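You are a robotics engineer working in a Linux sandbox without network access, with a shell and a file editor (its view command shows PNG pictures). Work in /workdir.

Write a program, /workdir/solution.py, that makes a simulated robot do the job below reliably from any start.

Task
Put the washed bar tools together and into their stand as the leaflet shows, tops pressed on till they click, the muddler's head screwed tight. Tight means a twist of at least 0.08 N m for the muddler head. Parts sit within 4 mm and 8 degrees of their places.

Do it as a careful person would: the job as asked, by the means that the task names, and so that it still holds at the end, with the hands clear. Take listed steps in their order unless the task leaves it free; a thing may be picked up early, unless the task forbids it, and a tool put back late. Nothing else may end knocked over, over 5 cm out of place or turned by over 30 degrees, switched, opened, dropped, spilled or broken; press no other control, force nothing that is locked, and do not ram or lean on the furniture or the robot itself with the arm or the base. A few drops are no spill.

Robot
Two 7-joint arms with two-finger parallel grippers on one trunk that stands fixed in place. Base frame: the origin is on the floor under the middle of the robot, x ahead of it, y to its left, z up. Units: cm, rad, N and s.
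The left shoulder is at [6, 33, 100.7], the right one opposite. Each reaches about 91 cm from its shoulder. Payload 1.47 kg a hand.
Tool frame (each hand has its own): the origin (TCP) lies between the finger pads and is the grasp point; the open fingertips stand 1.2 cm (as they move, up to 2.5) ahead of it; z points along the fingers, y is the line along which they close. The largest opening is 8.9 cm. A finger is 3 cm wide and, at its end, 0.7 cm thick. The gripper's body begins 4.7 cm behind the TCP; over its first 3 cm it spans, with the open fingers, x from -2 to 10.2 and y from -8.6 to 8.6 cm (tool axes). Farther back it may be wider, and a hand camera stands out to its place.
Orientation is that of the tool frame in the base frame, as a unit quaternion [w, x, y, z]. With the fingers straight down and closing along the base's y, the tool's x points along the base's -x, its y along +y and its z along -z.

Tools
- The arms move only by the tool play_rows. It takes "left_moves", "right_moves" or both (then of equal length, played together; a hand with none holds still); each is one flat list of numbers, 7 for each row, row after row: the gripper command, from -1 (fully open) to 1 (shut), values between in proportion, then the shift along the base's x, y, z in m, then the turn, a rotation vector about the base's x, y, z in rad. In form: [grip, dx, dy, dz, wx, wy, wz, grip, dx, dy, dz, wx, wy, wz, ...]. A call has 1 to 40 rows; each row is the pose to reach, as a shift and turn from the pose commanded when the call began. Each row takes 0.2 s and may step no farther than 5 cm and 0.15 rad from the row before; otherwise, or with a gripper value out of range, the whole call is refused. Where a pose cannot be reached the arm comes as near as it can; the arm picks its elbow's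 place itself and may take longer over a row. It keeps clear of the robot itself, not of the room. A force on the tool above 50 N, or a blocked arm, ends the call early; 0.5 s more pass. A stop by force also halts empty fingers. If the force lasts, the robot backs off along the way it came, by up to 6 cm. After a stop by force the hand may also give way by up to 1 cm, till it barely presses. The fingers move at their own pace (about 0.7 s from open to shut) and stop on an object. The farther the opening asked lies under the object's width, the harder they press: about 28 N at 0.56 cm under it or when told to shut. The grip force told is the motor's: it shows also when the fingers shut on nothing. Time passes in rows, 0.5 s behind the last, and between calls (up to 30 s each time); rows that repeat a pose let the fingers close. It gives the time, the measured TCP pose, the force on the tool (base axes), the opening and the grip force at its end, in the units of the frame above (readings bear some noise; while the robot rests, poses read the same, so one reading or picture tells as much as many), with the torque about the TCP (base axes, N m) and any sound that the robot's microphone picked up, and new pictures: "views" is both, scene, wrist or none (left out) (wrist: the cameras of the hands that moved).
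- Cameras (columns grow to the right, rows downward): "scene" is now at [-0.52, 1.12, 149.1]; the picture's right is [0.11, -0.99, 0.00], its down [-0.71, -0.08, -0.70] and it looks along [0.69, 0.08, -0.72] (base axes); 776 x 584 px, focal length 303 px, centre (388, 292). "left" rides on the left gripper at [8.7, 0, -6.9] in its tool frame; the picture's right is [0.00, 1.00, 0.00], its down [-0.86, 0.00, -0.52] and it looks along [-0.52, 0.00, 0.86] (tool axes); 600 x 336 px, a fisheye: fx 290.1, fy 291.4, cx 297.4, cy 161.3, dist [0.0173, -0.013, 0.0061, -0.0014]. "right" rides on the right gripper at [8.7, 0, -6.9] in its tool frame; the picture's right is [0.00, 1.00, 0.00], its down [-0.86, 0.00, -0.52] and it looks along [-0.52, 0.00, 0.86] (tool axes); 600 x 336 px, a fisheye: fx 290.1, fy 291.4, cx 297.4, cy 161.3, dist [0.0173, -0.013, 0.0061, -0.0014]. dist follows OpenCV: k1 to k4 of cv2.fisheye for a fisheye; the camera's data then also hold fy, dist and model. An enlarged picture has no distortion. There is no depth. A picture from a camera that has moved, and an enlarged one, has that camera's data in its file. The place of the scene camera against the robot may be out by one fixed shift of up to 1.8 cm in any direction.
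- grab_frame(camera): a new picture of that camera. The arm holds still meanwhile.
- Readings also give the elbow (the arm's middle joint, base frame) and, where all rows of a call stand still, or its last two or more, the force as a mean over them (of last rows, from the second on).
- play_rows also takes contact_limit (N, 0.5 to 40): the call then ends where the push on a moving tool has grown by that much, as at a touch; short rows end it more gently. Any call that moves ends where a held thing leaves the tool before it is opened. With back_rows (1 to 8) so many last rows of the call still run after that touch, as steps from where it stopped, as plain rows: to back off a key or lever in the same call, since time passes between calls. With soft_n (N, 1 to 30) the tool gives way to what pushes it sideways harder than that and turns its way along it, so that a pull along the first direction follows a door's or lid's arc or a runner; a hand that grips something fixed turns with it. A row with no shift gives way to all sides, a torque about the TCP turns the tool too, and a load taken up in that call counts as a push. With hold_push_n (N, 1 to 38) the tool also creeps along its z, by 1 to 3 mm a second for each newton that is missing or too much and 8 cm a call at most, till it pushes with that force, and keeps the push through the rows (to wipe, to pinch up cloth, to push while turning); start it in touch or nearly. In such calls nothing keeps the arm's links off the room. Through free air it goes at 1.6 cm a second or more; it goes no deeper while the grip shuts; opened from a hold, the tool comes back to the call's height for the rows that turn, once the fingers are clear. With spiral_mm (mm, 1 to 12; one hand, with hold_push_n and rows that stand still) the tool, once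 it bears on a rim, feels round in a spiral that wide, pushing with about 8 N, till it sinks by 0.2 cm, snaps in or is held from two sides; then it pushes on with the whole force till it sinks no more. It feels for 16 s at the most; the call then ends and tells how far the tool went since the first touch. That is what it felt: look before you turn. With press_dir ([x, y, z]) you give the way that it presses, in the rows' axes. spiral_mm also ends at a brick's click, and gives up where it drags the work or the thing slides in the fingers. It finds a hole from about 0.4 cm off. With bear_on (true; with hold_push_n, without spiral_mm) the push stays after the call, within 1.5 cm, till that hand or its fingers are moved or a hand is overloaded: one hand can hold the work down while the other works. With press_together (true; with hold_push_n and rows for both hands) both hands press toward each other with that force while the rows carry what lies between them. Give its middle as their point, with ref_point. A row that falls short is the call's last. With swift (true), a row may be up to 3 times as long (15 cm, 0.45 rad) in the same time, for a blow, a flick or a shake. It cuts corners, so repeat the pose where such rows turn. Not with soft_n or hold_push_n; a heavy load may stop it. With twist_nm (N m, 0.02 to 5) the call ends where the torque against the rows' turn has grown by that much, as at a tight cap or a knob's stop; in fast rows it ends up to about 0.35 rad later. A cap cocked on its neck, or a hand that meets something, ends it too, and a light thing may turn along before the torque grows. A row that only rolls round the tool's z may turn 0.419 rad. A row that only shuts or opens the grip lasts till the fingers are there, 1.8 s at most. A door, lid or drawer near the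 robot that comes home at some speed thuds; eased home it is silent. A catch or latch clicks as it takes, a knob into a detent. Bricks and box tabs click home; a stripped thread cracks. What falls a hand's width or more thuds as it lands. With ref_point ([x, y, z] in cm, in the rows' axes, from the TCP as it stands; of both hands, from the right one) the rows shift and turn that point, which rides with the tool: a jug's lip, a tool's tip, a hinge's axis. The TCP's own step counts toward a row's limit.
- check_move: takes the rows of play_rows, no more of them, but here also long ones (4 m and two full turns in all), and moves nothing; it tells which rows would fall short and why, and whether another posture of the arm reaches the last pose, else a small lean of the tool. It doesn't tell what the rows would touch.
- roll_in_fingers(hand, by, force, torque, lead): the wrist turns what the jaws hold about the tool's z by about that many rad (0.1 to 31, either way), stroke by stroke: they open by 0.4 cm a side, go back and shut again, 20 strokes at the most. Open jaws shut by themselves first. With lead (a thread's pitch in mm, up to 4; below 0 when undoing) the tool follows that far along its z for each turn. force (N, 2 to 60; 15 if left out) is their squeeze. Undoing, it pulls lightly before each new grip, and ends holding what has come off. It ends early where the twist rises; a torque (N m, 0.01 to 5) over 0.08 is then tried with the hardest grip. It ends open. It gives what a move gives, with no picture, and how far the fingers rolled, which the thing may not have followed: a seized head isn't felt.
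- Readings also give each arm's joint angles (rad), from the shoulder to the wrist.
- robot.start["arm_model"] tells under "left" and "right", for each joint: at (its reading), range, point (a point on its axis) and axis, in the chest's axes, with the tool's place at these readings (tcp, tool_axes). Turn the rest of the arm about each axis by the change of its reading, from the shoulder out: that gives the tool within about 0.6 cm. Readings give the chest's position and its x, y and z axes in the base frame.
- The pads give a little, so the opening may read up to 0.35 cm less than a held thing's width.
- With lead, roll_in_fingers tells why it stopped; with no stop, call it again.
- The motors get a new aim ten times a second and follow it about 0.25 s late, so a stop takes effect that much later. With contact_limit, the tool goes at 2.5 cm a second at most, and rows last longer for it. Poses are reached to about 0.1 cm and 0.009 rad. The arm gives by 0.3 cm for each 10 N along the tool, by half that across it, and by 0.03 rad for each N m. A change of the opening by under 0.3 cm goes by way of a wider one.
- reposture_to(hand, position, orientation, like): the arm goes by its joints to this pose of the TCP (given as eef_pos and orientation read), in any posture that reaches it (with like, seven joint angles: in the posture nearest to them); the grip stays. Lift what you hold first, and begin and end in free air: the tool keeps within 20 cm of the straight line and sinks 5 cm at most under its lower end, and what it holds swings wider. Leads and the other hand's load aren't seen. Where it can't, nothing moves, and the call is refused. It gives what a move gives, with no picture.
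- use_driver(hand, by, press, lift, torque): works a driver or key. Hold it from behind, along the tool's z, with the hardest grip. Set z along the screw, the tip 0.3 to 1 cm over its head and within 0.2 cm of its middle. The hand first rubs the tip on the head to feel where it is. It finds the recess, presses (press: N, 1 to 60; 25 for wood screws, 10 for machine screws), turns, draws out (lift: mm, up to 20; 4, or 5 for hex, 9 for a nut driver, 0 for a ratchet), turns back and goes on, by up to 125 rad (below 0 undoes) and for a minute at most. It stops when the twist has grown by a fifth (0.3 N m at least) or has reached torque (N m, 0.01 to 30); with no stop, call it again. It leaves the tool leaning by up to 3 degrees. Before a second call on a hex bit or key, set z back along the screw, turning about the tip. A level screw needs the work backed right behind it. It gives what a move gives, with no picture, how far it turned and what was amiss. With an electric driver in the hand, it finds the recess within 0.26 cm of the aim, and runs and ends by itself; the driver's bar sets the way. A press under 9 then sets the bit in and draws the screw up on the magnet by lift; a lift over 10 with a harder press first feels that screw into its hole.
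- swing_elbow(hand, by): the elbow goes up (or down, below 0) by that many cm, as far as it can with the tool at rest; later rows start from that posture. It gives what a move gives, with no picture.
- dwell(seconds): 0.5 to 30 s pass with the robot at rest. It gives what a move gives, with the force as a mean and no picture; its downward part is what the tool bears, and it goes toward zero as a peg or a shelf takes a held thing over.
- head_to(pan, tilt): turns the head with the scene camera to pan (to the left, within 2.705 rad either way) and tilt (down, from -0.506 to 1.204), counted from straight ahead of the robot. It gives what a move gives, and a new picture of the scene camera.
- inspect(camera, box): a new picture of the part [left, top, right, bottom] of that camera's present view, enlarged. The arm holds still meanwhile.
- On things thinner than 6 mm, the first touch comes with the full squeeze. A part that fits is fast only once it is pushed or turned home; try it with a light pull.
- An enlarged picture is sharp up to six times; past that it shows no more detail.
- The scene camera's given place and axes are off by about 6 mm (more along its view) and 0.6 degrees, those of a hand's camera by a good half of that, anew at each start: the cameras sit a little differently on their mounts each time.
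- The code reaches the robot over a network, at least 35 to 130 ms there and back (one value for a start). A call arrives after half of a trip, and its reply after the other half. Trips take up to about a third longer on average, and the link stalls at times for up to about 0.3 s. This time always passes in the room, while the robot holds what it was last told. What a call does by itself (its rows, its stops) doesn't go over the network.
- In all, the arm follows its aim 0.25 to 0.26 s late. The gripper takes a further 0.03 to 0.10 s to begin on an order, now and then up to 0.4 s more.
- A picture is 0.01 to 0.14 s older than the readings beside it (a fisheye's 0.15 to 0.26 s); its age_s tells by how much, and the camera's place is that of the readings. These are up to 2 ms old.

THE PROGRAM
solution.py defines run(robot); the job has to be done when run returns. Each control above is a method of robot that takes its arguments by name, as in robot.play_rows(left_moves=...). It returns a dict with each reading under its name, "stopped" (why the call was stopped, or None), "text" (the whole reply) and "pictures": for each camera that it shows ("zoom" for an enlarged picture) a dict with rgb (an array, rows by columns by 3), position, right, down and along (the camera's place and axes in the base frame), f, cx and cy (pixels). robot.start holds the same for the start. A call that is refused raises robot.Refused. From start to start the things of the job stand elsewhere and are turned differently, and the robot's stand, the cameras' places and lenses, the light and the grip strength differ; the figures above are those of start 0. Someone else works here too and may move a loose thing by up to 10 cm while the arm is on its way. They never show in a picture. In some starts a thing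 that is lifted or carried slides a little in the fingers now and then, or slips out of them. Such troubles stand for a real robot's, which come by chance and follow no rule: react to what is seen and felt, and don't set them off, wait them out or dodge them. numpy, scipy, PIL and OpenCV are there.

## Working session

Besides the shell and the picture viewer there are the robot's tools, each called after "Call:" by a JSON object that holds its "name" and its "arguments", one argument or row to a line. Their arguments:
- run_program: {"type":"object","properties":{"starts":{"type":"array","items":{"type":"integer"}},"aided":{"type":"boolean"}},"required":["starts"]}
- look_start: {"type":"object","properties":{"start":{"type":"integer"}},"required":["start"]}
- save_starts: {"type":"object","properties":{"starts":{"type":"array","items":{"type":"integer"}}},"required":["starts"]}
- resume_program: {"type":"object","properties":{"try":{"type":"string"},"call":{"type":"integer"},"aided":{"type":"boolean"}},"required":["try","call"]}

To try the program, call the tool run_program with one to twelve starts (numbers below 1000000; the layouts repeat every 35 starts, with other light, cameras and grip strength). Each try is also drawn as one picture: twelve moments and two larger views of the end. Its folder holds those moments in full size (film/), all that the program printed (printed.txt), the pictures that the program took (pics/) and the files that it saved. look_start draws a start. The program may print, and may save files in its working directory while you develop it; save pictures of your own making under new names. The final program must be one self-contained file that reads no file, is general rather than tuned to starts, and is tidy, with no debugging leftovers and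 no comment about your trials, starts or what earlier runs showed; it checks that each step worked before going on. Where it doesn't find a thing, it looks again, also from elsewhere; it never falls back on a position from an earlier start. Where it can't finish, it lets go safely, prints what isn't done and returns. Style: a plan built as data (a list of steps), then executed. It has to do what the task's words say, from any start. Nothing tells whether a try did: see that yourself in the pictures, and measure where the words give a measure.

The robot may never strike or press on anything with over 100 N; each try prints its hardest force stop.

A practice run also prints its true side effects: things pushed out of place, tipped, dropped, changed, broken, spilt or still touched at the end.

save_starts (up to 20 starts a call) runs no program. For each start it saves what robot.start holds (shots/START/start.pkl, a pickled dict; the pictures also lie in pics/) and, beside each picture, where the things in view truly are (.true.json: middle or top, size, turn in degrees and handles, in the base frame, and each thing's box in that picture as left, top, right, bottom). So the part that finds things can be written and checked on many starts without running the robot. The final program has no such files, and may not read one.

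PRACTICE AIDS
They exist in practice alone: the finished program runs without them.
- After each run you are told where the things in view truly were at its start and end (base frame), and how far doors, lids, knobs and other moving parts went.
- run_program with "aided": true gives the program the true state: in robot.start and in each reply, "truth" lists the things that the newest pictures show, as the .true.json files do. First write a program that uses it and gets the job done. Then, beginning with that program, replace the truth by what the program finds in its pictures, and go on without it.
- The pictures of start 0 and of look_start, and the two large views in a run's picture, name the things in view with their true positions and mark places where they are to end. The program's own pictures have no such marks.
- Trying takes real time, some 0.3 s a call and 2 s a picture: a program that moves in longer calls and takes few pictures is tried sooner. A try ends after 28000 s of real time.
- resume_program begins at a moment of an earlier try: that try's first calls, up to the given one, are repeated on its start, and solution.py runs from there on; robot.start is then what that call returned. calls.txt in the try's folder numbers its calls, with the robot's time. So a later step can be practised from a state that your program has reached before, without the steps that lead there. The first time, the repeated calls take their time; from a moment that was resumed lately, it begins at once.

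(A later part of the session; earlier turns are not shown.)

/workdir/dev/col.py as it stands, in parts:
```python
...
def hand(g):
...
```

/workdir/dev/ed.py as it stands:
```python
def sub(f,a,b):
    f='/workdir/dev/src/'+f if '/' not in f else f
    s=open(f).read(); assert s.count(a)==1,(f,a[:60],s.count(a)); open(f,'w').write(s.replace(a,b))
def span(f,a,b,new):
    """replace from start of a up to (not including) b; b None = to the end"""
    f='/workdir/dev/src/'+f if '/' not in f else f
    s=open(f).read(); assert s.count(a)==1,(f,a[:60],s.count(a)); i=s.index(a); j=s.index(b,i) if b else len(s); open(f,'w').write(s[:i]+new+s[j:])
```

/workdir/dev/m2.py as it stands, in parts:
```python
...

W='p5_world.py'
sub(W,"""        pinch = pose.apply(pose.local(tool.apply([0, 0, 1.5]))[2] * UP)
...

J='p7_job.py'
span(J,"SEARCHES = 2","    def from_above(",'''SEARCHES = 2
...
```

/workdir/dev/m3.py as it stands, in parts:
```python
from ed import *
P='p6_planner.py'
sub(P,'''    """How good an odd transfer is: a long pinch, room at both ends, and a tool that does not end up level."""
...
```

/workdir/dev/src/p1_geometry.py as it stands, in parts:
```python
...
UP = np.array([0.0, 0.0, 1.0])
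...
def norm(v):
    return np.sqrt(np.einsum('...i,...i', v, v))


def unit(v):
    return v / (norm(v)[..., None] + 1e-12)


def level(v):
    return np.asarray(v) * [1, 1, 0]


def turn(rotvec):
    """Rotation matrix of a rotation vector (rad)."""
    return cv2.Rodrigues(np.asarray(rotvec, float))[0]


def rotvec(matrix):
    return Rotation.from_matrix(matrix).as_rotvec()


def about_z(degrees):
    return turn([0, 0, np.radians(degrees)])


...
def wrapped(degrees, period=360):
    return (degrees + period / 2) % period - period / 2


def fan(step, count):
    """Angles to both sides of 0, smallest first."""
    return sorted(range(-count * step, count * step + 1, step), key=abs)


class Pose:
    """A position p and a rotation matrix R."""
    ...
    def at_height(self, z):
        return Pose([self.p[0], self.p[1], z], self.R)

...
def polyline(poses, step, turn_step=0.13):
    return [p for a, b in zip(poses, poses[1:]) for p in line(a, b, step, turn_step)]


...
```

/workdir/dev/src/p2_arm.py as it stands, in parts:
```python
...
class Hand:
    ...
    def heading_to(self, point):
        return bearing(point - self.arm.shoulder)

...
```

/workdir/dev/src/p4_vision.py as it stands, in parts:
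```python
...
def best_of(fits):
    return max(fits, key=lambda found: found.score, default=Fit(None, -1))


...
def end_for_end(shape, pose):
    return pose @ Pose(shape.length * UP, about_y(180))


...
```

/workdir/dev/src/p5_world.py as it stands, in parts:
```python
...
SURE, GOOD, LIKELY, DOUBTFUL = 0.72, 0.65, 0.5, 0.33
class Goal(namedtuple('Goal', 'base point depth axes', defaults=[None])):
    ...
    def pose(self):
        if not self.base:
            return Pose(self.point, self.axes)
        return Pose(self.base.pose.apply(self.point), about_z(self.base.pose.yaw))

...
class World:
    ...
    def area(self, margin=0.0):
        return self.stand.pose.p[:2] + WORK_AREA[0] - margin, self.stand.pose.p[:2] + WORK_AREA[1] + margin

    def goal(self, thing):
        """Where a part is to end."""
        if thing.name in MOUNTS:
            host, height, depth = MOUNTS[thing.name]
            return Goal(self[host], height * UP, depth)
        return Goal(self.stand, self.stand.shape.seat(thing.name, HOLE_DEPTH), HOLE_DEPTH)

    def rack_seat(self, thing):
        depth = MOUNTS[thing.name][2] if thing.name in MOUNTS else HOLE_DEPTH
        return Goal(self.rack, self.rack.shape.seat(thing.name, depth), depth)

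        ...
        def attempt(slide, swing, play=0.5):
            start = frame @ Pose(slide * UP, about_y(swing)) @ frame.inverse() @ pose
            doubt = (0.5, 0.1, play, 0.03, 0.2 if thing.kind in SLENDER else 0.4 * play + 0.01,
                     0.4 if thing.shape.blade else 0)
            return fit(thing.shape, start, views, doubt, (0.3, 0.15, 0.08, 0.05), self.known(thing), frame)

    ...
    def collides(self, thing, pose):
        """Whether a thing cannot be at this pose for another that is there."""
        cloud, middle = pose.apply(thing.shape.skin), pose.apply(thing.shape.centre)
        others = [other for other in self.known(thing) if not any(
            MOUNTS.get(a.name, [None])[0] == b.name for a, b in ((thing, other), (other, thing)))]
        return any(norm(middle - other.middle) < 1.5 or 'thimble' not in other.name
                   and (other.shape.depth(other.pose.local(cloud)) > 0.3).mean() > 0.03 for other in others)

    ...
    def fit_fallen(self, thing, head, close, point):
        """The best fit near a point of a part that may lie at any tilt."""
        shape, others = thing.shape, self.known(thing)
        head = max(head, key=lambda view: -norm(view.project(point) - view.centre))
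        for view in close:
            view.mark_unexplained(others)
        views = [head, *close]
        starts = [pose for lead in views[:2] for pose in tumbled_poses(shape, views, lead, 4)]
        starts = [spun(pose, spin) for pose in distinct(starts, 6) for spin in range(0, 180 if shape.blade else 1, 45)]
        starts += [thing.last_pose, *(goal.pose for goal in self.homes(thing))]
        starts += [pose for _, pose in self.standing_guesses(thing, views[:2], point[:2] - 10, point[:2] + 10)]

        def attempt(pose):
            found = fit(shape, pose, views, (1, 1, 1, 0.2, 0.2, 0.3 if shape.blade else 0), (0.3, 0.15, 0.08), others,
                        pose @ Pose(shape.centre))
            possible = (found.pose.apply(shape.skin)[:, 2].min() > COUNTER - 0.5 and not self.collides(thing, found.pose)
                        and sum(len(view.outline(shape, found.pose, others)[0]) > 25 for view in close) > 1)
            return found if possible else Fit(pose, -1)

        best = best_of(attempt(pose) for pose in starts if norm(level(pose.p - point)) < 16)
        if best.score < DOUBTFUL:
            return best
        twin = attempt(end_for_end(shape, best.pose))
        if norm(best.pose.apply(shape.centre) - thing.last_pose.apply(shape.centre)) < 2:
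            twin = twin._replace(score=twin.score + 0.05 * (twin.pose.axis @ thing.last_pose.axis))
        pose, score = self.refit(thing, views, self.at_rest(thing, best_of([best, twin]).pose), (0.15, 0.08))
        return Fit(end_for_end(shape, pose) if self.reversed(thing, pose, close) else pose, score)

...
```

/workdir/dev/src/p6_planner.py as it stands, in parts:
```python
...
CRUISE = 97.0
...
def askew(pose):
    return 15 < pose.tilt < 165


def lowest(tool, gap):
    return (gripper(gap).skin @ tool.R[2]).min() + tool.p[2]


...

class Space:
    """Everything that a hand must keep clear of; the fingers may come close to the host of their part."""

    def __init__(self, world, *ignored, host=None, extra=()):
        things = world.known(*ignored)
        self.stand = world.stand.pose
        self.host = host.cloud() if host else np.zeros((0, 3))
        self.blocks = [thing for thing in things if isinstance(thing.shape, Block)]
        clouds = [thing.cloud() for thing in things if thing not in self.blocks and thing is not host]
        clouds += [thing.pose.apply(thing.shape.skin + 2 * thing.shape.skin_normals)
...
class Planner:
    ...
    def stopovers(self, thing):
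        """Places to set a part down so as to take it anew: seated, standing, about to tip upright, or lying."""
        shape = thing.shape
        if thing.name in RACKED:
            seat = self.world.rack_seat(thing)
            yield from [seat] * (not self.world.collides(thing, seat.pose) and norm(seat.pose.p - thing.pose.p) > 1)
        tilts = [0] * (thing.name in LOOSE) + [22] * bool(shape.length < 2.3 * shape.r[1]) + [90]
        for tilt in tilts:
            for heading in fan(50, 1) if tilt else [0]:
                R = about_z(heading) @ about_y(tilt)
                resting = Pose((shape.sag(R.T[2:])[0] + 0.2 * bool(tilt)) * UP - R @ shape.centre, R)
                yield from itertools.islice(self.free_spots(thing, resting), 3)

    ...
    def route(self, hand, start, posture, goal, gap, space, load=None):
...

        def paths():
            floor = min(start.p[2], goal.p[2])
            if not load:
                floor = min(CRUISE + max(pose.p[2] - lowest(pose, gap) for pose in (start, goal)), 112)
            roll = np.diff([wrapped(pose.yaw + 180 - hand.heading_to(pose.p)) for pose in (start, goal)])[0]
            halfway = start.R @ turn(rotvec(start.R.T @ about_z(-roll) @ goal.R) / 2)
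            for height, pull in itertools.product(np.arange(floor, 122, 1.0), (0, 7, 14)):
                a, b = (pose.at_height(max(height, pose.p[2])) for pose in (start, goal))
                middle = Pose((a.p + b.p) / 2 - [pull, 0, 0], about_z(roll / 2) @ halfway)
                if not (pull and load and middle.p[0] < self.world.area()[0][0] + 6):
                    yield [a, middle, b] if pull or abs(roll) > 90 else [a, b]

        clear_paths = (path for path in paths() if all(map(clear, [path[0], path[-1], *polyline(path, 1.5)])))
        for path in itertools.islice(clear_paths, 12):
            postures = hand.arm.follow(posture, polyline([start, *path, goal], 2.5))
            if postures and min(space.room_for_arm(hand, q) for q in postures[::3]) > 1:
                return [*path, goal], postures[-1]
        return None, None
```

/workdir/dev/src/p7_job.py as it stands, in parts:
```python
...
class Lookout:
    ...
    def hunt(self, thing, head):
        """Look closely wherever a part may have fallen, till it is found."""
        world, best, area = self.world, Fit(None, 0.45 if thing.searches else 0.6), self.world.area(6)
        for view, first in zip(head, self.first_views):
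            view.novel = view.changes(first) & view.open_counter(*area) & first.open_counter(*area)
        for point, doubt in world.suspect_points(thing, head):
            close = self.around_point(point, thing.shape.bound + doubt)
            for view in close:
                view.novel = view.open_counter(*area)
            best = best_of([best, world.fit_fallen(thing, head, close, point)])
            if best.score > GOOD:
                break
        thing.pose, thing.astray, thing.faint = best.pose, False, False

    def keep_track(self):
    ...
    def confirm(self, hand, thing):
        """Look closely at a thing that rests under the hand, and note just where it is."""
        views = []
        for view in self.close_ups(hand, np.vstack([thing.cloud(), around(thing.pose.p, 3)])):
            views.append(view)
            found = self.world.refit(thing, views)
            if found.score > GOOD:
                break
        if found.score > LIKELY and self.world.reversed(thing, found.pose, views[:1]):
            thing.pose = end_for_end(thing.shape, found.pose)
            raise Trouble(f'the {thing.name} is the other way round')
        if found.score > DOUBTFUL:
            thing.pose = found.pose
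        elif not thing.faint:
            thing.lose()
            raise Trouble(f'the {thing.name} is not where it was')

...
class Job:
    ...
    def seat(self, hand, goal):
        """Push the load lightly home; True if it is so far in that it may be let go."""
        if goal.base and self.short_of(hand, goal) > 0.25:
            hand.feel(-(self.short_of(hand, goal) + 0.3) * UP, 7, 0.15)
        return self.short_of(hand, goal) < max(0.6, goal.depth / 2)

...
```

```bash
cd /workdir; ls runs | tr '\n' ' '; echo; ls runs/017_start10; for d in runs/013_* runs/015_*; do echo == $d; grep -h "PRINT\|thud\|BUMP" $d/trace.txt | cut -c1-200 | head -8; done
```

```text
002_start0 003_start0 004_start0 005_start0 006_start0 007_start0 008_start0 008_start1 008_start2 009_start0 009_start35 009_start70 010_start0 010_start105 010_start140 010_start70 011_start0 011_start1 011_start2 011_start3 011_start4 011_start5 011_start6 011_start7 011_start8 011_start9 012_start0 012_start3 012_start6 012_start7 012_start8 013_start0 013_start1 013_start13 013_start15 013_start2 013_start4 013_start5 013_start9 014_start10 014_start11 014_start12 014_start14 014_start16 014_start17 014_start3 014_start6 014_start7 014_start8 015_start10 015_start11 015_start12 015_start13 015_start14 015_start15 015_start16 015_start17 015_start18 015_start19 016_start0 016_start2 016_start3 016_start4 016_start5 016_start6 016_start7 016_start8 017_start10 017_start11 017_start12 017_start13 017_start14 017_start15 017_start16 017_start17 017_start18 017_start9 
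calls.txt
film
film.png
log.pkl
pics
printed.txt
solution.py
trace.txt
== runs/013_start0
#673 t1060 PRINT pick 3: the pick 3 is not where it was
#718 t1135 PRINT all done
== runs/013_start1
#65 t116 PRINT body: the body left the fingers
#97 t159 PRINT body: the body is not in sight
#127 t209 PRINT body: the body is not in sight
#157 t258 PRINT body: the body is not in sight
#187 t305 PRINT body: the body is not in sight
#217 t354 PRINT top: the body is not in its place
#247 t399 PRINT top: the body is not in its place
#277 t445 PRINT top: the body is not in its place
== runs/013_start13
#59 t105 PRINT body: the body is not where it was
#742 t1177 PRINT all done
== runs/013_start15
#733 t1151 PRINT all done
== runs/013_start2
#117 t192 PRINT cap: no longer in place: red syrup
#717 t1118 PRINT all done
== runs/013_start4
#757 t1178 PRINT all done
== runs/013_start5
#535 t748 PRINT head: the large thimble does not go in
#749 t1074 PRINT large thimble: the large thimble is not where it was
#953 t1404 PRINT all done
== runs/013_start9
#55 t99 PRINT body: no longer in place: red syrup
#394 t628 PRINT head: no longer in place: small thimble
#406 t650 PRINT head: the head is not where it was
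#852 t1315 PRINT pick 4: the pick 4 does not go in
#991 t1469 PRINT pick 4: the pick 4 does not go in
#1017 t1502 PRINT pick 4: no longer in place: stand
#1025 t1514 PRINT pick 4: no longer in place: stand
#1033 t1527 PRINT pick 4: no longer in place: stand
== runs/015_start10
#98 t161    play_rows left {} ['heard: thud'] stopped in row 15 (left hand): the held thing left the tool; the commanded pose is now the [63.62, 17.48, 101.38] F [1.3, -0.5, -1.3] T [0.0, 0.0, 0.0] g 
#98 t161 PRINT top: the top left the fingers
#102 t165 PRINT top: no grip on the top keeps clear of the other things
#104 t165 PRINT top: no grip on the top keeps clear of the other things
#106 t165 PRINT top: no grip on the top keeps clear of the other things
#108 t165 PRINT top: no grip on the top keeps clear of the other things
#110 t165 PRINT top: no grip on the top keeps clear of the other things
#661 t1051 PRINT top: no grip on the top keeps clear of the other things
== runs/015_start11
#59 t100 PRINT body: the body is not where it was
#824 t1195 PRINT all done
== runs/015_start12
#68 t122 PRINT body: the body left the fingers
#104 t221 PRINT stirrer 2: no longer in place: head
#337 t614 PRINT large thimble: no longer in place: red syrup
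#660 t1156 PRINT not done: put body, press_on top, press_on cap, put handle, put head, screw head
== runs/015_start13
#770 t1201 PRINT all done
== runs/015_start14
#59 t106 PRINT body: the body is not where it was
#98 t164 PRINT top: no longer in place: red syrup
#768 t1161 PRINT all done
== runs/015_start15
#727 t1125 PRINT all done
== runs/015_start16
#715 t1117 PRINT all done
== runs/015_start17
#95 t165 PRINT top: the top left the fingers
#755 t1175 PRINT all done
== runs/015_start18
#748 t1148 PRINT all done
== runs/015_start19
#742 t1179 PRINT all done
```

```bash
cd /workdir; for d in runs/016_* runs/017_*; do echo == $d; grep -h "CASE\|DROP\|PRINT\|hunt\|real time" $d/trace.txt | cut -c1-150 | head -14; done | head -230
```

```text
== runs/016_start0
#0 t0 CASE 5 ('body', 'top', 'cap') {'body': 1, 'top': 1, 'cap': 1}
#65 t120 DROP body 19 tip 0 [74.62 14.04 87.01] tilt 0.1 yaw -12
#66 t122 PRINT the body left the fingers
#81 t151 hunt body [74.60 14.17 80.80] tilt 0.5 yaw -15 TRUE d[ 0.    0.03 -0.  ] yaw -4.0 {'tilt': 0} (64s)
#96 t189 DROP top 23 tip 0 [73.10 16.53 93.38] tilt 0.2 yaw -8
#97 t192 PRINT the top left the fingers
#112 t220 hunt top [61.47 31.59 80.00] tilt 0.0 yaw 0 TRUE d[0.07 0.09 0.05] yaw 237.0 {'tilt': 0} (64s)
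#161 t320 DROP cap 33 tip 0 [72.79 14.58 97.58] tilt 0.3 yaw 39
#162 t323 PRINT the cap left the fingers
#177 t352 hunt cap [62.10 12.92 81.31] tilt 57.0 yaw 7 TRUE d[-0.08  0.13 -0.02] yaw 206.0 {'tilt': 120} (51s)
#181 t377 PRINT no longer in place: small thimble
#223 t459 PRINT there is no clear way on with the cap
#223 t459 PRINT there is no clear way on with the cap
#252 t522 hunt cap [66.18 14.90 82.23] tilt 0.1 yaw -0 TRUE d[ -8.52   0.9  -12.62] yaw 21.0 {'tilt': 180} (87s)
== runs/016_start2
#0 t0 CASE 1 ('body', 'top', 'cap') {'body': 1, 'top': 1, 'cap': 1}
#66 t120 DROP body 12 tip 35 [67.80 24.28 89.96] tilt 35.1 yaw -2
#67 t122 PRINT the body left the fingers
#82 t149 hunt body [70.90 20.51 82.36] tilt 87.3 yaw -171 TRUE d[ 0.03  0.01 -0.01] yaw 56.0 {'tilt': 87} (58s)
#82 t149 real time 576 s cpu 119 s mem 319 MB
== runs/016_start3
#0 t0 CASE 3 ('body', 'top', 'cap') {'body': 1, 'top': 1, 'cap': 1}
#66 t121 DROP body 17 tip 35 [60.81 20.72 95.78] tilt 35.0 yaw -11
#67 t124 PRINT the body left the fingers
#82 t151 hunt body [58.70 17.73 82.49] tilt 88.1 yaw 33 TRUE d[0.   0.05 0.06] yaw 19.0 {'tilt': 87} (57s)
#95 t190 hunt handle [54.52 18.83 81.09] tilt 90.0 yaw -18 TRUE d[-0.05  0.03 -0.01] yaw 162.0 {'tilt': 90} (90s)
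#106 t239 PRINT no grip on the body: the fingers met something on their way to it
#123 t270 hunt body [58.70 17.71 82.45] tilt 87.8 yaw 33 TRUE d[0.01 0.02 0.04] yaw 19.0 {'tilt': 87} (51s)
#172 t391 DROP top 2 tip 35 [45.81 24.91 88.90] tilt 35.2 yaw 0
#173 t394 PRINT the top left the fingers
#197 t443 PRINT the left hand stopped: it fell short
#231 t504 PRINT the left hand stopped: it fell short
#265 t568 PRINT the left hand stopped: it fell short
#310 t658 PRINT the left hand stopped: it fell short
#312 t664 PRINT not done: press_on top, press_on cap
== runs/016_start4
#0 t0 CASE 6 ('body', 'top', 'cap') {'body': 1, 'top': 1, 'cap': 1}
#59 t102 PRINT the body is not where it was
#77 t134 DROP body 2 tip 0 [68.99 14.37 86.03] tilt 0.1 yaw -0
#78 t137 PRINT the body left the fingers
#93 t162 hunt body [70.18 17.44 82.42] tilt 87.6 yaw -71 TRUE d[-0.02  0.07  0.02] yaw 111.0 {'tilt': 87} (58s)
#104 t192 hunt small thimble [53.91 26.73 81.43] tilt 91.3 yaw -237 TRUE d[-0.01  0.07  0.06] yaw -57.0 {'tilt': 90} (61s)
#104 t192 real time 667 s cpu 153 s mem 344 MB
== runs/016_start5
#0 t0 CASE 7 ('body', 'top', 'cap') {'body': 1, 'top': 1, 'cap': 1}
#65 t122 DROP body 10 tip 0 [74.50 19.11 86.92] tilt 0.2 yaw -6
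#102 t185 DROP top 1 tip 35 [57.89 37.15 87.76] tilt 35.1 yaw -5
#103 t188 PRINT the top left the fingers
#118 t214 hunt top [55.43 36.35 80.00] tilt 0.0 yaw 0 TRUE d[0.03 0.05 0.05] yaw 45.0 {'tilt': 0} (67s)
#126 t238 PRINT the top is not where it was
#176 t339 DROP cap 34 tip 0 [77.51 21.61 97.14] tilt 0.1 yaw -28
#177 t342 PRINT the cap left the fingers
#192 t369 hunt cap [90.48 47.80 80.00] tilt 0.0 yaw 0 TRUE d[-0.02  0.1   0.05] yaw -38.0 {'tilt': 180} (48s)
#192 t369 PRINT no grip on the cap keeps clear of the other things
#204 t413 PRINT no grip on the cap keeps clear of the other things
#216 t456 PRINT no grip on the cap keeps clear of the other things
#228 t495 PRINT not done: press_on cap
#228 t495 real time 1241 s cpu 213 s mem 329 MB
== runs/016_start6
#0 t0 CASE 2 ('body', 'top', 'cap') {'body': 1, 'top': 1, 'cap': 1}
#65 t121 DROP body 27 tip 0 [70.06 9.96 87.11] tilt 0.1 yaw -18
#67 t125 PRINT the body left the fingers
#82 t152 hunt body [68.47 7.73 84.13] tilt 59.6 yaw -135 TRUE d[ 0.01 -0.04  0.01] yaw 37.0 {'tilt': 59} (63s)
#126 t257 DROP top 5 tip 0 [51.95 33.02 88.98] tilt 0.1 yaw -0
#127 t260 PRINT the top left the fingers
#144 t289 hunt top [47.77 26.04 80.00] tilt 0.0 yaw 0 TRUE d[ 0.07 -0.06  0.05] yaw 4.0 {'tilt': 0} (62s)
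#190 t384 DROP cap 23 tip 0 [59.03 8.49 96.94] tilt 0.1 yaw -45
#191 t386 PRINT the cap left the fingers
#206 t414 hunt cap [59.02 8.51 84.00] tilt 0.3 yaw -0 TRUE d[0.02 0.01 0.05] yaw -37.0 {'tilt': 0} (48s)
#251 t497 PRINT all done
#251 t497 real time 1254 s cpu 157 s mem 353 MB
== runs/016_start7
#0 t0 CASE 4 ('body', 'top', 'cap') {'body': 1, 'top': 1, 'cap': 1}
#65 t121 DROP body 15 tip 0 [70.59 18.82 89.99] tilt 0.2 yaw -27
#66 t124 PRINT the body left the fingers
#81 t151 hunt body [71.37 19.12 82.36] tilt 87.3 yaw -157 TRUE d[ 0.08  0.03 -0.01] yaw 200.0 {'tilt': 87} (52s)
#85 t187 PRINT no longer in place: kettle
#98 t236 PRINT no longer in place: cup 2
#106 t278 PRINT no longer in place: kettle
#165 t414 DROP top 12 tip 35 [48.59 21.98 98.62] tilt 35.3 yaw -3
#166 t417 PRINT the top left the fingers
#205 t499 hunt top [75.03 -1.27 86.84] tilt 171.2 yaw -17 TRUE d[ 26.82 149.97  81.82] yaw 156.0 {'tilt': 0} (165s)
#205 t499 real time 1308 s cpu 326 s mem 345 MB
== runs/016_start8
#0 t0 CASE 0 ('body', 'top', 'cap') {'body': 1, 'top': 1, 'cap': 1}
#67 t114 DROP body 24 tip 0 [51.57 16.46 90.04] tilt 0.2 yaw -8
#68 t117 PRINT the body left the fingers
#83 t142 hunt body [51.66 16.51 80.00] tilt 0.0 yaw 0 TRUE d[0.06 0.01 0.  ] yaw 172.0 {'tilt': 0} (52s)
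#126 t227 DROP top 2 tip 0 [54.07 30.39 86.07] tilt 0.1 yaw -0
#127 t229 PRINT the top left the fingers
#142 t254 hunt top [58.26 33.12 83.67] tilt 121.6 yaw -116 TRUE d[ 0.   -0.03  0.03] yaw 91.0 {'tilt': 121} (65s)
#142 t254 real time 729 s cpu 111 s mem 324 MB
== runs/017_start10
#0 t0 CASE 1 ('reamer', 'handle', 'bottle', 'pourer') {'reamer': 1, 'bottle': 1, 'pourer': 1}
#66 t117 DROP reamer 37 tip 0 [71.22 -5.34 92.12] tilt 0.3 yaw 2
#67 t120 PRINT the reamer left the fingers
#93 t170 hunt reamer [71.13 -5.32 80.80] tilt 0.2 yaw 0 TRUE d[ 0.    0.08 -0.  ] yaw -26.0 {'tilt': 0} (100s)
#138 t247 DROP bottle 17 tip 0 [71.42 10.86 86.97] tilt 0.2 yaw -58
#139 t250 PRINT the bottle left the fingers
#154 t277 hunt bottle [71.31 10.93 84.00] tilt 0.2 yaw 0 TRUE d[-0.09  0.11 -0.  ] yaw -51.0 {'tilt': 0} (53s)
#198 t352 DROP pourer 29 tip 0 [70.44 6.23 93.25] tilt 0.2 yaw 10
#199 t354 PRINT the pourer left the fingers
#225 t408 hunt pourer None  (98s)
#247 t462 hunt pourer [69.62 2.10 84.47] tilt 68.3 yaw -37  (111s)
#290 t556 PRINT all done
#290 t556 real time 1224 s cpu 136 s mem 343 MB
== runs/017_start11
#0 t0 CASE 5 ('stirrer 2', 'julep', 'stirrer 1') {'stirrer 2': 1, 'julep': 1}
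#68 t116 DROP stirrer 2 18 tip 0 [71.56 -2.32 90.66] tilt 0.2 yaw -0
#69 t119 PRINT the stirrer 2 left the fingers
#84 t146 hunt stirrer 2 [71.72 -2.35 84.39] tilt 81.1 yaw -131 TRUE d[ 0.11  0.04 -0.15] yaw 194.0 {'tilt': 80} (53s)
#84 t146 real time 471 s cpu 68 s mem 325 MB
== runs/017_start12
#0 t0 CASE 0 ('stirrer 2', 'julep', 'stirrer 1') {'stirrer 2': 1, 'julep': 1}
#67 t126 DROP stirrer 2 7 tip 25 [65.96 -23.96 92.52] tilt 25.3 yaw -0
#68 t128 PRINT the stirrer 2 left the fingers
#83 t155 hunt stirrer 2 [64.46 -23.00 84.29] tilt 90.9 yaw 36 TRUE d[-0.04 -0.   -0.06] yaw 36.0 {'tilt': 91} (52s)
#83 t155 PRINT no grip on the stirrer 2 keeps clear of the other things
#102 t203 DROP julep 11 tip 25 [74.13 -17.58 95.35] tilt 25.7 yaw -2
#103 t206 PRINT the julep left the fingers
#151 t313 hunt julep None  (210s)
#195 t422 hunt julep None  (226s)
#313 t647 hunt julep None  (197s)
#341 t693 real time 1522 s cpu 218 s mem 386 MB
== runs/017_start13
#0 t0 CASE 9 ('body', 'top', 'cap') {'body': 1, 'top': 1, 'cap': 1}
#65 t115 DROP body 8 tip 0 [61.44 12.30 87.01] tilt 0.1 yaw -0
#66 t118 PRINT the body left the fingers
#81 t145 hunt body [61.75 15.52 82.26] tilt 86.5 yaw -96 TRUE d[ 0.05 -0.02 -0.04] yaw 85.0 {'tilt': 87} (58s)
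#155 t302 DROP top 17 tip 25 [56.79 22.22 94.73] tilt 24.7 yaw -14
#156 t305 PRINT the top left the fingers
#195 t390 hunt top None  (168s)
#230 t478 hunt top None  (175s)
#305 t628 hunt top None  (170s)
#378 t775 hunt top None  (139s)
#453 t919 hunt top None  (165s)
#481 t962 PRINT not done: press_on top, press_on cap
#481 t962 real time 2022 s cpu 287 s mem 400 MB
== runs/017_start14
#0 t0 CASE 8 ('small thimble', 'pick 1', 'pick 2') {'small thimble': 1, 'pick 1': 1, 'pick 2': 1}
#66 t116 DROP small thimble 4 tip 0 [43.17 -0.06 87.06] tilt 0.2 yaw -0
#67 t119 PRINT the small thimble left the fingers
#82 t146 hunt small thimble [45.08 -0.11 81.34] tilt 90.4 yaw -156 TRUE d[ 0.05 -0.01  0.02] yaw 204.0 {'tilt': 90} (61s)
#155 t305 hunt small thimble [43.59 3.11 81.30] tilt 90.0 yaw -156 TRUE d[0.06 0.01 0.  ] yaw 24.0 {'tilt': 90} (52s)
#204 t399 DROP pick 1 4 tip 25 [47.86 -10.61 89.10] tilt 24.7 yaw 4
#205 t401 PRINT the pick 1 left the fingers
#222 t431 hunt pick 1 [43.30 -10.56 80.93] tilt 92.3 yaw -180 TRUE d[-0.01  0.    0.35] yaw -1.0 {'tilt': 87} (61s)
#222 t431 PRINT no grip on the pick 1 keeps clear of the other things
#238 t473 DROP pick 2 2 tip 0 [51.64 -18.86 86.82] tilt 1.6 yaw 2
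#239 t476 PRINT the pick 2 left the fingers
#256 t505 hunt pick 2 [43.94 -25.65 80.17] tilt 86.9 yaw -68 TRUE d[ 0.02 -0.    0.02] yaw -65.0 {'tilt': 87} (57s)
#271 t544 PRINT there is no clear way on with the pick 2
#271 t544 PRINT there is no clear way on with the pick 2
== runs/017_start15
#0 t0 CASE 7 ('handle', 'head', 'large thimble') {'handle': 1, 'head': 1, 'large thimble': 1}
#66 t116 DROP handle 7 tip 25 [47.13 17.52 89.60] tilt 25.3 yaw -1
#67 t118 PRINT the handle left the fingers
#106 t200 hunt handle [55.79 16.11 86.11] tilt 114.5 yaw -74 TRUE d[-0.35  1.15 -0.45] yaw 207.0 {'tilt': 66} (166s)
#116 t237 PRINT no longer in place: handle
#153 t319 hunt handle [55.79 16.13 86.06] tilt 114.3 yaw -74 TRUE d[-0.35  1.17 -0.47] yaw 207.0 {'tilt': 66} (124s)
#161 t354 PRINT the handle is not where it was
#198 t440 hunt handle [55.80 16.12 86.06] tilt 114.2 yaw -74 TRUE d[-0.34  1.17 -0.47] yaw 207.0 {'tilt': 66} (139s)
#208 t477 PRINT no longer in place: handle
#245 t562 hunt handle [55.78 16.13 86.08] tilt 114.3 yaw -74 TRUE d[-0.35  1.18 -0.46] yaw 207.0 {'tilt': 66} (130s)
#253 t599 PRINT the handle is not where it was
#290 t686 hunt handle [55.79 16.13 86.08] tilt 114.3 yaw -74 TRUE d[-0.34  1.17 -0.46] yaw 207.0 {'tilt': 66} (143s)
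#300 t724 PRINT no longer in place: handle
#337 t810 hunt handle [52.66 27.02 80.99] tilt 66.1 yaw -254 TRUE d[ 0.02 -0.04  0.09] yaw 207.0 {'tilt': 66} (127s)
== runs/017_start16
#0 t0 CASE 6 ('reamer', 'handle', 'bottle', 'pourer') {'reamer': 1, 'bottle': 1, 'pourer': 1}
#66 t120 DROP reamer 15 tip 0 [59.33 -9.99 87.05] tilt 0.2 yaw -8
#67 t122 PRINT the reamer left the fingers
#104 t202 hunt reamer [57.06 -10.05 85.02] tilt 85.8 yaw -150 TRUE d[ 0.09  0.01 -0.01] yaw 38.0 {'tilt': 84} (154s)
#179 t344 DROP bottle 0 tip 25 [60.76 17.38 86.45] tilt 24.9 yaw 2
#180 t347 PRINT the bottle left the fingers
#195 t373 hunt bottle [59.02 23.16 81.92] tilt 90.2 yaw 29 TRUE d[-0.17 -0.09  0.1 ] yaw 26.0 {'tilt': 91} (51s)
#205 t418 PRINT no longer in place: head
#255 t530 DROP pourer 16 tip 0 [46.98 -9.98 90.84] tilt 0.2 yaw 18
#256 t533 PRINT the pourer left the fingers
#273 t563 hunt pourer [44.17 -9.77 80.48] tilt 68.7 yaw -31  (61s)
#287 t624 PRINT the pourer left the fingers
#326 t712 hunt pourer None  (191s)
#361 t795 hunt pourer [46.74 -14.02 86.85] tilt 162.0 yaw -205  (192s)
== runs/017_start17
#0 t0 CASE 4 ('body', 'top', 'cap') {'body': 1, 'top': 1, 'cap': 1}
#66 t124 DROP body 30 tip 0 [59.50 -1.00 87.11] tilt 0.2 yaw -23
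#67 t127 PRINT the body left the fingers
#82 t155 hunt body [59.60 -1.10 80.80] tilt 0.3 yaw -22 TRUE d[ 0.09 -0.08 -0.  ] yaw -29.0 {'tilt': 0} (62s)
#96 t186 DROP top 12 tip 0 [45.16 12.10 92.45] tilt 0.1 yaw -2
#97 t189 PRINT the top left the fingers
#125 t245 hunt top None  (101s)
#149 t302 hunt top None  (113s)
#213 t420 hunt top None  (119s)
#277 t537 hunt top None  (107s)
#341 t657 hunt top None  (104s)
#369 t702 PRINT not done: press_on top, press_on cap
#369 t702 real time 1550 s cpu 211 s mem 383 MB
== runs/017_start18
#0 t0 CASE 2 ('handle', 'head', 'large thimble') {'handle': 1, 'head': 1, 'large thimble': 1}
#65 t121 DROP handle 9 tip 0 [62.40 7.02 86.99] tilt 0.2 yaw -5
#66 t124 PRINT the handle left the fingers
#81 t150 hunt handle [62.42 7.06 80.00] tilt 0.0 yaw 0 TRUE d[-0.08 -0.04  0.  ] yaw 9.0 {'tilt': 0} (47s)
#130 t236 DROP head 10 tip 0 [52.73 4.20 93.17] tilt 0.2 yaw -1
#131 t239 PRINT the head left the fingers
#157 t291 hunt head [51.45 -6.15 81.87] tilt 104.2 yaw -153 TRUE d[-0.13  0.11  0.25] yaw 215.0 {'tilt': 90} (95s)
#298 t467 PRINT the head does not go in
#298 t467 PRINT there is no clear way on with the head
#327 t525 hunt head [60.03 -13.80 85.63] tilt 103.0 yaw -134 TRUE d[0.01 0.11 0.04] yaw 47.0 {'tilt': 90} (101s)
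#335 t557 PRINT the head is the other way round
#391 t656 DROP large thimble 12 tip 0 [51.28 -6.33 89.20] tilt 0.1 yaw 7
#392 t659 PRINT the large thimble left the fingers
#407 t685 hunt large thimble [44.35 2.44 81.69] tilt 89.4 yaw -116 TRUE d[-0.12  0.02  0.02] yaw 65.0 {'tilt': 89} (47s)
== runs/017_start9
#0 t0 CASE 3 ('small thimble', 'pick 1', 'pick 2') {'small thimble': 1, 'pick 1': 1, 'pick 2': 1}
#66 t124 DROP small thimble 23 tip 25 [57.91 -17.15 95.05] tilt 25.1 yaw 15
#67 t127 PRINT the small thimble left the fingers
#82 t151 hunt small thimble [56.53 -16.37 85.13] tilt 90.3 yaw 14 TRUE d[ 0.   -0.01  0.01] yaw 14.0 {'tilt': 90} (43s)
#160 t316 DROP pick 1 6 tip 0 [56.14 -7.12 86.92] tilt 0.9 yaw 7
#161 t319 PRINT the pick 1 left the fingers
#176 t345 hunt pick 1 [56.54 -7.03 80.19] tilt 87.0 yaw 21 TRUE d[-0.07 -0.02  0.03] yaw 21.0 {'tilt': 87} (52s)
#176 t345 PRINT no grip on the pick 1 keeps clear of the other things
#187 t376 PRINT no longer in place: pick 1
#202 t404 hunt pick 1 [56.53 -7.03 80.16] tilt 86.8 yaw 21 TRUE d[-0.07 -0.01  0.01] yaw 21.0 {'tilt': 87} (50s)
#217 t437 DROP pick 2 19 tip 0 [59.28 -1.56 86.95] tilt 0.5 yaw 21
#218 t439 PRINT the pick 2 left the fingers
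#233 t468 hunt pick 2 [56.25 8.17 80.38] tilt 88.5 yaw -269 TRUE d[ 0.   -0.02  0.1 ] yaw 90.0 {'tilt': 87} (51s)
#233 t468 PRINT no grip on the pick 2 keeps clear of the other things
```

```bash
cd /workdir/dev; cat ed.py rp.py x6.py x7.py x4.py; cat x5.py | head -40
```

```text
def sub(f,a,b):
    f='/workdir/dev/src/'+f if '/' not in f else f
    s=open(f).read(); assert s.count(a)==1,(f,a[:60],s.count(a)); open(f,'w').write(s.replace(a,b))
def span(f,a,b,new):
    """replace from start of a up to (not including) b; b None = to the end"""
    f='/workdir/dev/src/'+f if '/' not in f else f
    s=open(f).read(); assert s.count(a)==1,(f,a[:60],s.count(a)); i=s.index(a); j=s.index(b,i) if b else len(s); open(f,'w').write(s[:i]+new+s[j:])
from lib import *
import os
class Rec:
    """Replays a logged try: job.link.call returns the recorded replies."""
    class Refused(Exception): pass
    def __init__(s,run):
        s.dir=f'/workdir/runs/{run}'; d=pickle.load(open(s.dir+'/log.pkl','rb')); s.log=d['log']; s.end=d['end']; s.file=dict(zip([0]+s.pics(),sorted({int(f.split('_')[0]) for f in os.listdir(s.dir+'/pics')}))); s.start=s.withpics(d['start'],0); s.n=0
        s.job=Job(s); s.w=s.job.world
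        n=[i for i,e in enumerate(s.log) if e['name']=='head_to'][0]+1; s.at(n-1); s.job.eyes.turn_head(0,0)
    def withpics(s,r,n):
        r=dict(r); r['pictures']={c:dict(p,rgb=cv2.imread(f'{s.dir}/pics/{s.file[n]:03d}_{c}.png')[...,::-1].copy()) for c,p in r['pictures'].items()}; return r
    def __getattr__(s,name):
        def f(**k):
            e=s.log[s.n]; s.n+=1; assert e['name']==name,(s.n,e['name'],name); return s.withpics(e['reply'],s.n)
        return f
    def at(s,n):
        """State just before call n+1."""
        s.n=n; j=s.job; sn=s.log[n]['snap'] if n<len(s.log) else s.end; P=lambda p:p and Pose(*p)
        for k,p in sn['things'].items(): j.world[k].pose=P(p)
        for k,p in sn['mounts'].items(): j.eyes.cameras[k].mount=P(p)
        for h in j.hands:
            l,ho,aim=sn['hands'][h.name]; h.load=l and j.world[l]; h.hold=P(ho); h.aim=P(aim)
        j.link.readings=next((e['reply'] for e in s.log[:n][::-1] if 'left_eef_pos' in e['reply']),s.start)
        return j
    def view(s,n):
        """The view of call n (state must be set by at())."""
        e=s.log[n-1]; r=s.withpics(e['reply'],n); old=s.job.link.readings
        s.job.link.readings=next((e['reply'] for e in s.log[:n][::-1] if 'left_eef_pos' in e['reply']),s.start)
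        v=s.job.eyes._view(e['args'].get('camera','scene'),list(r['pictures'].values())[0]); s.job.link.readings=old; v.truth=r.get('truth'); v.n=n; return v
    def pics(s): return [i+1 for i,e in enumerate(s.log) if e['reply']['pictures']]
def sup(v,t,others,n=300,pad=1.25,pose=None):
    pose=pose or t.pose; uv=v.project(pose.apply(t.shape.skin)); uv=np.clip(uv,-20,v.size+20); c=(uv.min(0)+uv.max(0))/2; h=(uv.max(0)-uv.min(0)).max()/2*pad+3; sc=n/2/h
    M=np.array([[sc,0,n/2-sc*c[0]],[0,sc,n/2-sc*c[1]]]); im=cv2.warpAffine(gam(np.clip(v.rgb,0,255),.7),M,(n,n),flags=cv2.INTER_CUBIC)
    o=[x for x in others if x is not t]; s=v.support(t.shape,pose,o)
    for u,a in zip(v.outline(t.shape,pose,o)[1]*sc+M[:,2],s): cv2.circle(im,(int(u[0]*16),int(u[1]*16)),12,(0,255,0) if a>.4 else (255,0,255),-1,cv2.LINE_AA,4)
    cv=v.colour_votes(t.shape,pose,o)
    cv2.putText(im,'%s #%s e%.2f n%d c%d/%d'%(t.name,getattr(v,'n',''),s.mean() if len(s) else 0,len(s),cv.sum(),cv.size),(2,12),0,.42,(255,255,0)); return im
from rp import *
def show(tag,f):
    t0=time.time(); r=f(); 
    print(tag,'NONE' if not r else '%s p%.0f h%.0f r%.2f -> p%.0f h%.0f r%.2f m%.1f %s'%(r.pick.hand.name,180-r.pick.tool.tilt,bearing(r.pick.tool.axis),r.pick.room,180-r.place.tool.tilt,bearing(r.place.tool.axis),r.place.room,r.grip.merit,r.goal.base.name if r.goal.base else (r.goal.pose.p.round(1),round(r.goal.pose.tilt))),'%.0fs'%(time.time()-t0),flush=True); return r
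if __name__=='__main__':
  for run,n,name,flip in (('016_start2',82,'body',0),('016_start4',104,'body',0),('016_start4',104,'small thimble',0),('016_start8',142,'top',0),('016_start5',192,'cap',0),('016_start5',192,'cap',1),('016_start0',177,'cap',1),('016_start3',95,'handle',0)):
    r=Rec(run); j=r.at(n); w=j.world; t=w[name]
    if run=='016_start8': w['head'].pose=Pose([63.2,35.9,80])
    if flip: t.pose=end_for_end(t.shape,t.pose)
    waiting=[x for x in w.known(t) if x.name in LOOSE and x.on_counter()]
    show(run+' '+name,lambda:j.planner.rescue(t,w.goal(t))) or show('   ignoring',lambda:j.planner.rescue(t,w.goal(t),waiting))
from rp import *
ims=[]
def row(run,end,name,k=3,at=None):
    r=Rec(run); j=r.at(at or end); t=j.world[name]
    for n in [n for n in r.pics() if n<=end and r.log[n-1]['args'].get('camera')!='scene'][-k:]:
        v=r.view(n); im=draw(v,[t] if t.pose else [],j.world.known()); im=cv2.resize(im,(300,int(300*im.shape[0]/im.shape[1])),interpolation=cv2.INTER_AREA); cv2.putText(im,'%s #%d %s'%(run[4:],n,name),(2,12),0,.42,(255,255,0)); ims.append(im)
if __name__=='__main__':
  for a in eval(sys.argv[1]): row(*a)
  save(tile(ims,6))
from rp import *
import re
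def ev(j,t,views,pose):
    s=np.concatenate([v.support(t.shape.hollow,pose,j.world.known(t)) for v in views]); return '%.2f(%d)'%(s.mean() if len(s) else 0,len(s))
def both(j,t,views,pose): return ev(j,t,views,pose)+'/'+ev(j,t,views,end_for_end(t.shape,pose))
for name in ('cap','head','large thimble','small thimble'):
  for what in ('confirm','in hand'):
    out=[]
    for s in (10,11,13,14,15,16,17,18,19):
        run=f'015_start{s}'; r=Rec(run); tr=open(r.dir+'/trace.txt').read()
        for m in list(re.finditer(r'#(\d+) t\d+ '+what+' '+name+r' .*score ([\d.]+)',tr))[:2]:
            n=int(m[1]); j=r.at(n); k=[x for x in r.pics() if x<=n and r.log[x-1]['args'].get('camera')!='scene'][-1]
            t=j.world[name]; out.append(both(j,t,[r.view(k)],t.pose))
    print(name,what,*out)
for run,n,ns,name in (('016_start5',192,(184,187,190),'cap'),('016_start0',177,(169,172,175),'cap'),('016_start0',193,(192,),'cap'),('016_start0',205,(204,),'cap'),('016_start0',210,(209,),'cap'),('016_start4',104,(96,99,102),'small thimble')):
    r=Rec(run); j=r.at(n); t=j.world[name]; V=[r.view(k) for k in ns]
    print(run,name,[both(j,t,vs,t.pose) for vs in [V]+[[v] for v in V]])
from rp import *
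r=Rec('016_start3')
for n in range(190,199):
    e=r.log[n-1]; print(n,e['name'],{k:(v if 'moves' not in k else len(v)//7) for k,v in e['args'].items()}, e['reply'].get('left_eef_pos'), e['snap']['hands']['left'][2][0].round(1), e['reply']['text'][:300].replace('\n',' | ') if n==197 else '')
j=r.at(197); print(j.hands[0].aim.p, j.hands[0].joints)
r=Rec('016_start8'); j=r.at(142)
V=[r.view(n) for n in r.pics() if 127<n<=131]
print([(v.n,v.camera.name) for v in V])
t=j.world['head']; K=j.world.known()
ims=[sup(v,t,K,pad=4) for v in V if v.inside(v.project(t.middle))]+[sup(v,t,K,pad=4,pose=Pose([63.2,35.9,80])) for v in V if v.inside(v.project(np.array([63.2,35.9,80])))]
save(tile(ims,4))
```

```bash
cd /workdir/dev; cat > /tmp/e.py <<'EOF'
from ed import *
sub('p6_planner.py','''            seat = self.world.rack_seat(thing)
            yield from [seat] * (not self.world.collides(thing, seat.pose) and norm(seat.pose.p - thing.pose.p) > 1)
''','''            seat = self.world.rack_seat(thing)
            if not self.world.collides(thing, seat.pose) and norm(seat.pose.p - thing.pose.p) > 1:
                yield seat
''')
span('p6_planner.py','''        def paths():
''','''        for path in itertools.islice(clear_paths''','''        def exposure(path):
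            """How long, how high and how near the counter's edge the load travels."""
            points = np.array([pose.p for pose in (start, *path, goal)])
            middles = (points[1:] + points[:-1]) / 2
            near_edge = np.maximum(0, self.world.area()[0][0] + 12 - middles[:, 0])
            return norm(np.diff(points, axis=0)) @ (3 + middles[:, 2] - points[:, 2].min() + 0.3 * near_edge)

        if load:
            paths = sorted(paths_between(hand, start, goal, min(start.p[2], goal.p[2]), low=True), key=exposure)
        else:
            floor = CRUISE + max(pose.p[2] - lowest(pose, gap) for pose in (start, goal))
            paths = paths_between(hand, start, goal, min(floor, 112), low=False)
        clear_paths = (path for path in paths if all(map(clear, path)) and all(map(clear, polyline(path, 1.5))))
''')
sub('p6_planner.py','''class Space:
''','''def paths_between(hand, start, goal, floor, low):
    """Paths from over start to over goal at rising heights, straight or round a corner, which may be kept low."""
    roll = np.diff([wrapped(pose.yaw + 180 - hand.heading_to(pose.p)) for pose in (start, goal)])[0]
    swing, across = rotvec(start.R.T @ about_z(-roll) @ goal.R), np.cross(UP, unit(level(goal.p - start.p)))

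    def corner(a, b, share):
        return Pose(a.p + share * (b.p - a.p), about_z(share * roll) @ start.R @ turn(share * swing))

    for rise in range(int(123 - floor)):
        a, b = (pose.at_height(max(floor + rise, pose.p[2])) for pose in (start, goal))
        if abs(roll) <= 90:
            yield [a, b]
        for pull in (0, 7, 14)[abs(roll) <= 90:]:
            yield [a, corner(a, b, 0.5) + [-pull, 0, 0], b]
        if low and rise in (0, 2, 4, 6, 9):
            for share, aside in itertools.product((0.3, 0.55, 0.8), fan(4, 3)):
                yield [a, corner(a, b, share).at_height(floor + rise) + aside * across, b]


class Space:
''')
sub('p5_world.py','''        twin = attempt(end_for_end(shape, best.pose))
''','''        twin = best_of(attempt(end_for_end(shape, best.pose) + 0.7 * slide * best.pose.axis) for slide in fan(1, 2))
''')
sub('p7_job.py','''            if found.score > GOOD:
                break
        if found.score > LIKELY and self.world.reversed''','''            if found.score > GOOD and not askew(thing.pose):
                break
        if found.score > LIKELY and self.world.reversed''')
sub('p7_job.py','''        thing.pose, thing.astray, thing.faint = best.pose, False, False
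''','''        stayed = bool(best.pose) and not thing.astray and norm(best.pose.p - thing.last_pose.p) < 0.6
        thing.pose, thing.astray, thing.faint = best.pose, False, stayed
''')
EOF
python3 /tmp/e.py 2>&1 || (cp /tmp/e.py ./_e.py; python3 _e.py; rm _e.py); cat lib.py | head -60
```

```text
Traceback (most recent call last):
  File "/tmp/e.py", line 1, in <module>
    from ed import *
ModuleNotFoundError: No module named 'ed'
import glob,pickle,sys,time
for f in sorted(glob.glob('/workdir/dev/src/p*.py')): exec(compile(open(f).read(),f,'exec'))
from cam import tile,save,gam,grid
np.set_printoptions(linewidth=200,suppress=True,precision=3)
TN={'brass shaker body':'body','bitters bottle':'bottle','wooden muddler handle':'handle','large thimble measure':'large thimble','small thimble measure':'small thimble','brass stirrer':'stirrer','cocktail pick':'pick','julep strainer':'julep','lemon reamer':'reamer','brass strainer top':'top','brass shaker cap':'cap','muddler head':'head'}
def qpose(st,h):
    w,x,y,z=st[h+'_orientation']; return Pose(st[h+'_eef_pos'],Rotation.from_quat([x,y,z,w]).as_matrix())
def load(run):
    L=pickle.load(open(f'/workdir/runs/{run}/log.pkl','rb')); C={'scene':Camera('scene',1.5),'left':Camera('left',.4),'right':Camera('right',.4)}; V=[]
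    for e in L:
        g=[(qpose(e['state'],h),gripper(e['state'][h+'_finger_gap']),.03) for h in('left','right')] if e['state'] else []
        v=View(e['pic'],C[e['cam']],g); v.tag=e['tag']; v.truth=e['truth']; v.state=e['state']; V.append(v)
    return V,C
def truths(s):
    from g4 import truth
    out=[]
    for t in truth(s):
        k=TN[t['name']]; out.append(Thing(k,Pose([*t['centre'][:2],t['foot_top_z'][0]],about_z(t['yaw']+90 if k in('stirrer','julep') else 0))))
    return out
def draw(v,things,others=(),sc=1,col=(0,255,0),g=.7):
    im=gam(np.clip(v.rgb,0,255),g)
    if sc!=1: im=cv2.resize(im,None,fx=sc,fy=sc,interpolation=cv2.INTER_CUBIC)
    for t in things:
        _,uv,_=v.outline(t.shape,t.pose,[o for o in others if o is not t])
        for u in (uv+.5)*sc-.5: im[int(round(u[1])),int(round(u[0]))]=col
    return im
def crop(v,t,others=(),n=300,pad=1.25):
    uv=v.project(t.cloud()); c=(uv.min(0)+uv.max(0))/2; h=(uv.max(0)-uv.min(0)).max()/2*pad+3; sc=n/2/h
    M=np.array([[sc,0,n/2-sc*c[0]],[0,sc,n/2-sc*c[1]]]); im=cv2.warpAffine(gam(np.clip(v.rgb,0,255),.7),M,(n,n),flags=cv2.INTER_CUBIC)
    for u in v.outline(t.shape,t.pose,[o for o in others if o is not t])[1]*sc+M[:,2]: cv2.circle(im,(int(u[0]*16),int(u[1]*16)),10,(0,255,0),-1,cv2.LINE_AA,4)
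    return im
S0={0:(71.4,6.8),1:(60.2,5.6),2:(66,6),3:(61.6,-1.8),4:(72,-4),5:(71.2,6.2),6:(66.2,2.8),7:(70.2,-9.2),8:(61.8,3.4),9:(66.4,7.8)}
def loadcal(s):
    out=pickle.load(open('/workdir/dev/cal011.pkl','rb')); V,C=load(f'011_start{s}')
    for k in C: C[k].mount=Pose(*out[s][2][k])
    return V,C,Thing('stand',Pose(*out[s][:2]))
def rect(v,frame,xr,yr,sc,g=.7):
    Y,X=np.meshgrid(np.arange(yr[1],yr[0],-1/sc),np.arange(xr[1],xr[0],-1/sc)); uv=v.project(frame.apply(np.stack([X,Y,0*X],-1))).astype(np.float32)
    return gam(np.clip(cv2.remap(v.rgb,uv,None,cv2.INTER_CUBIC),0,255),g)
def scene(s):
    V,C,st=loadcal(s); T=truths(s); j=[t for t in T if t.kind=='julep'][0]; W=[v for v in V if v.tag in('over','half','cal')]
    rk=Thing('rack'); rk.pose=fit(rk.shape,Pose([*j.pose.p[:2],83.8],j.pose.R),W,(1,1,0,0,0,.1),others=T).pose
    T.append(Thing('pourer',rk.pose@Pose(rk.shape.seat('pourer',1.6))))
    return V,C,st,rk,T,W
```

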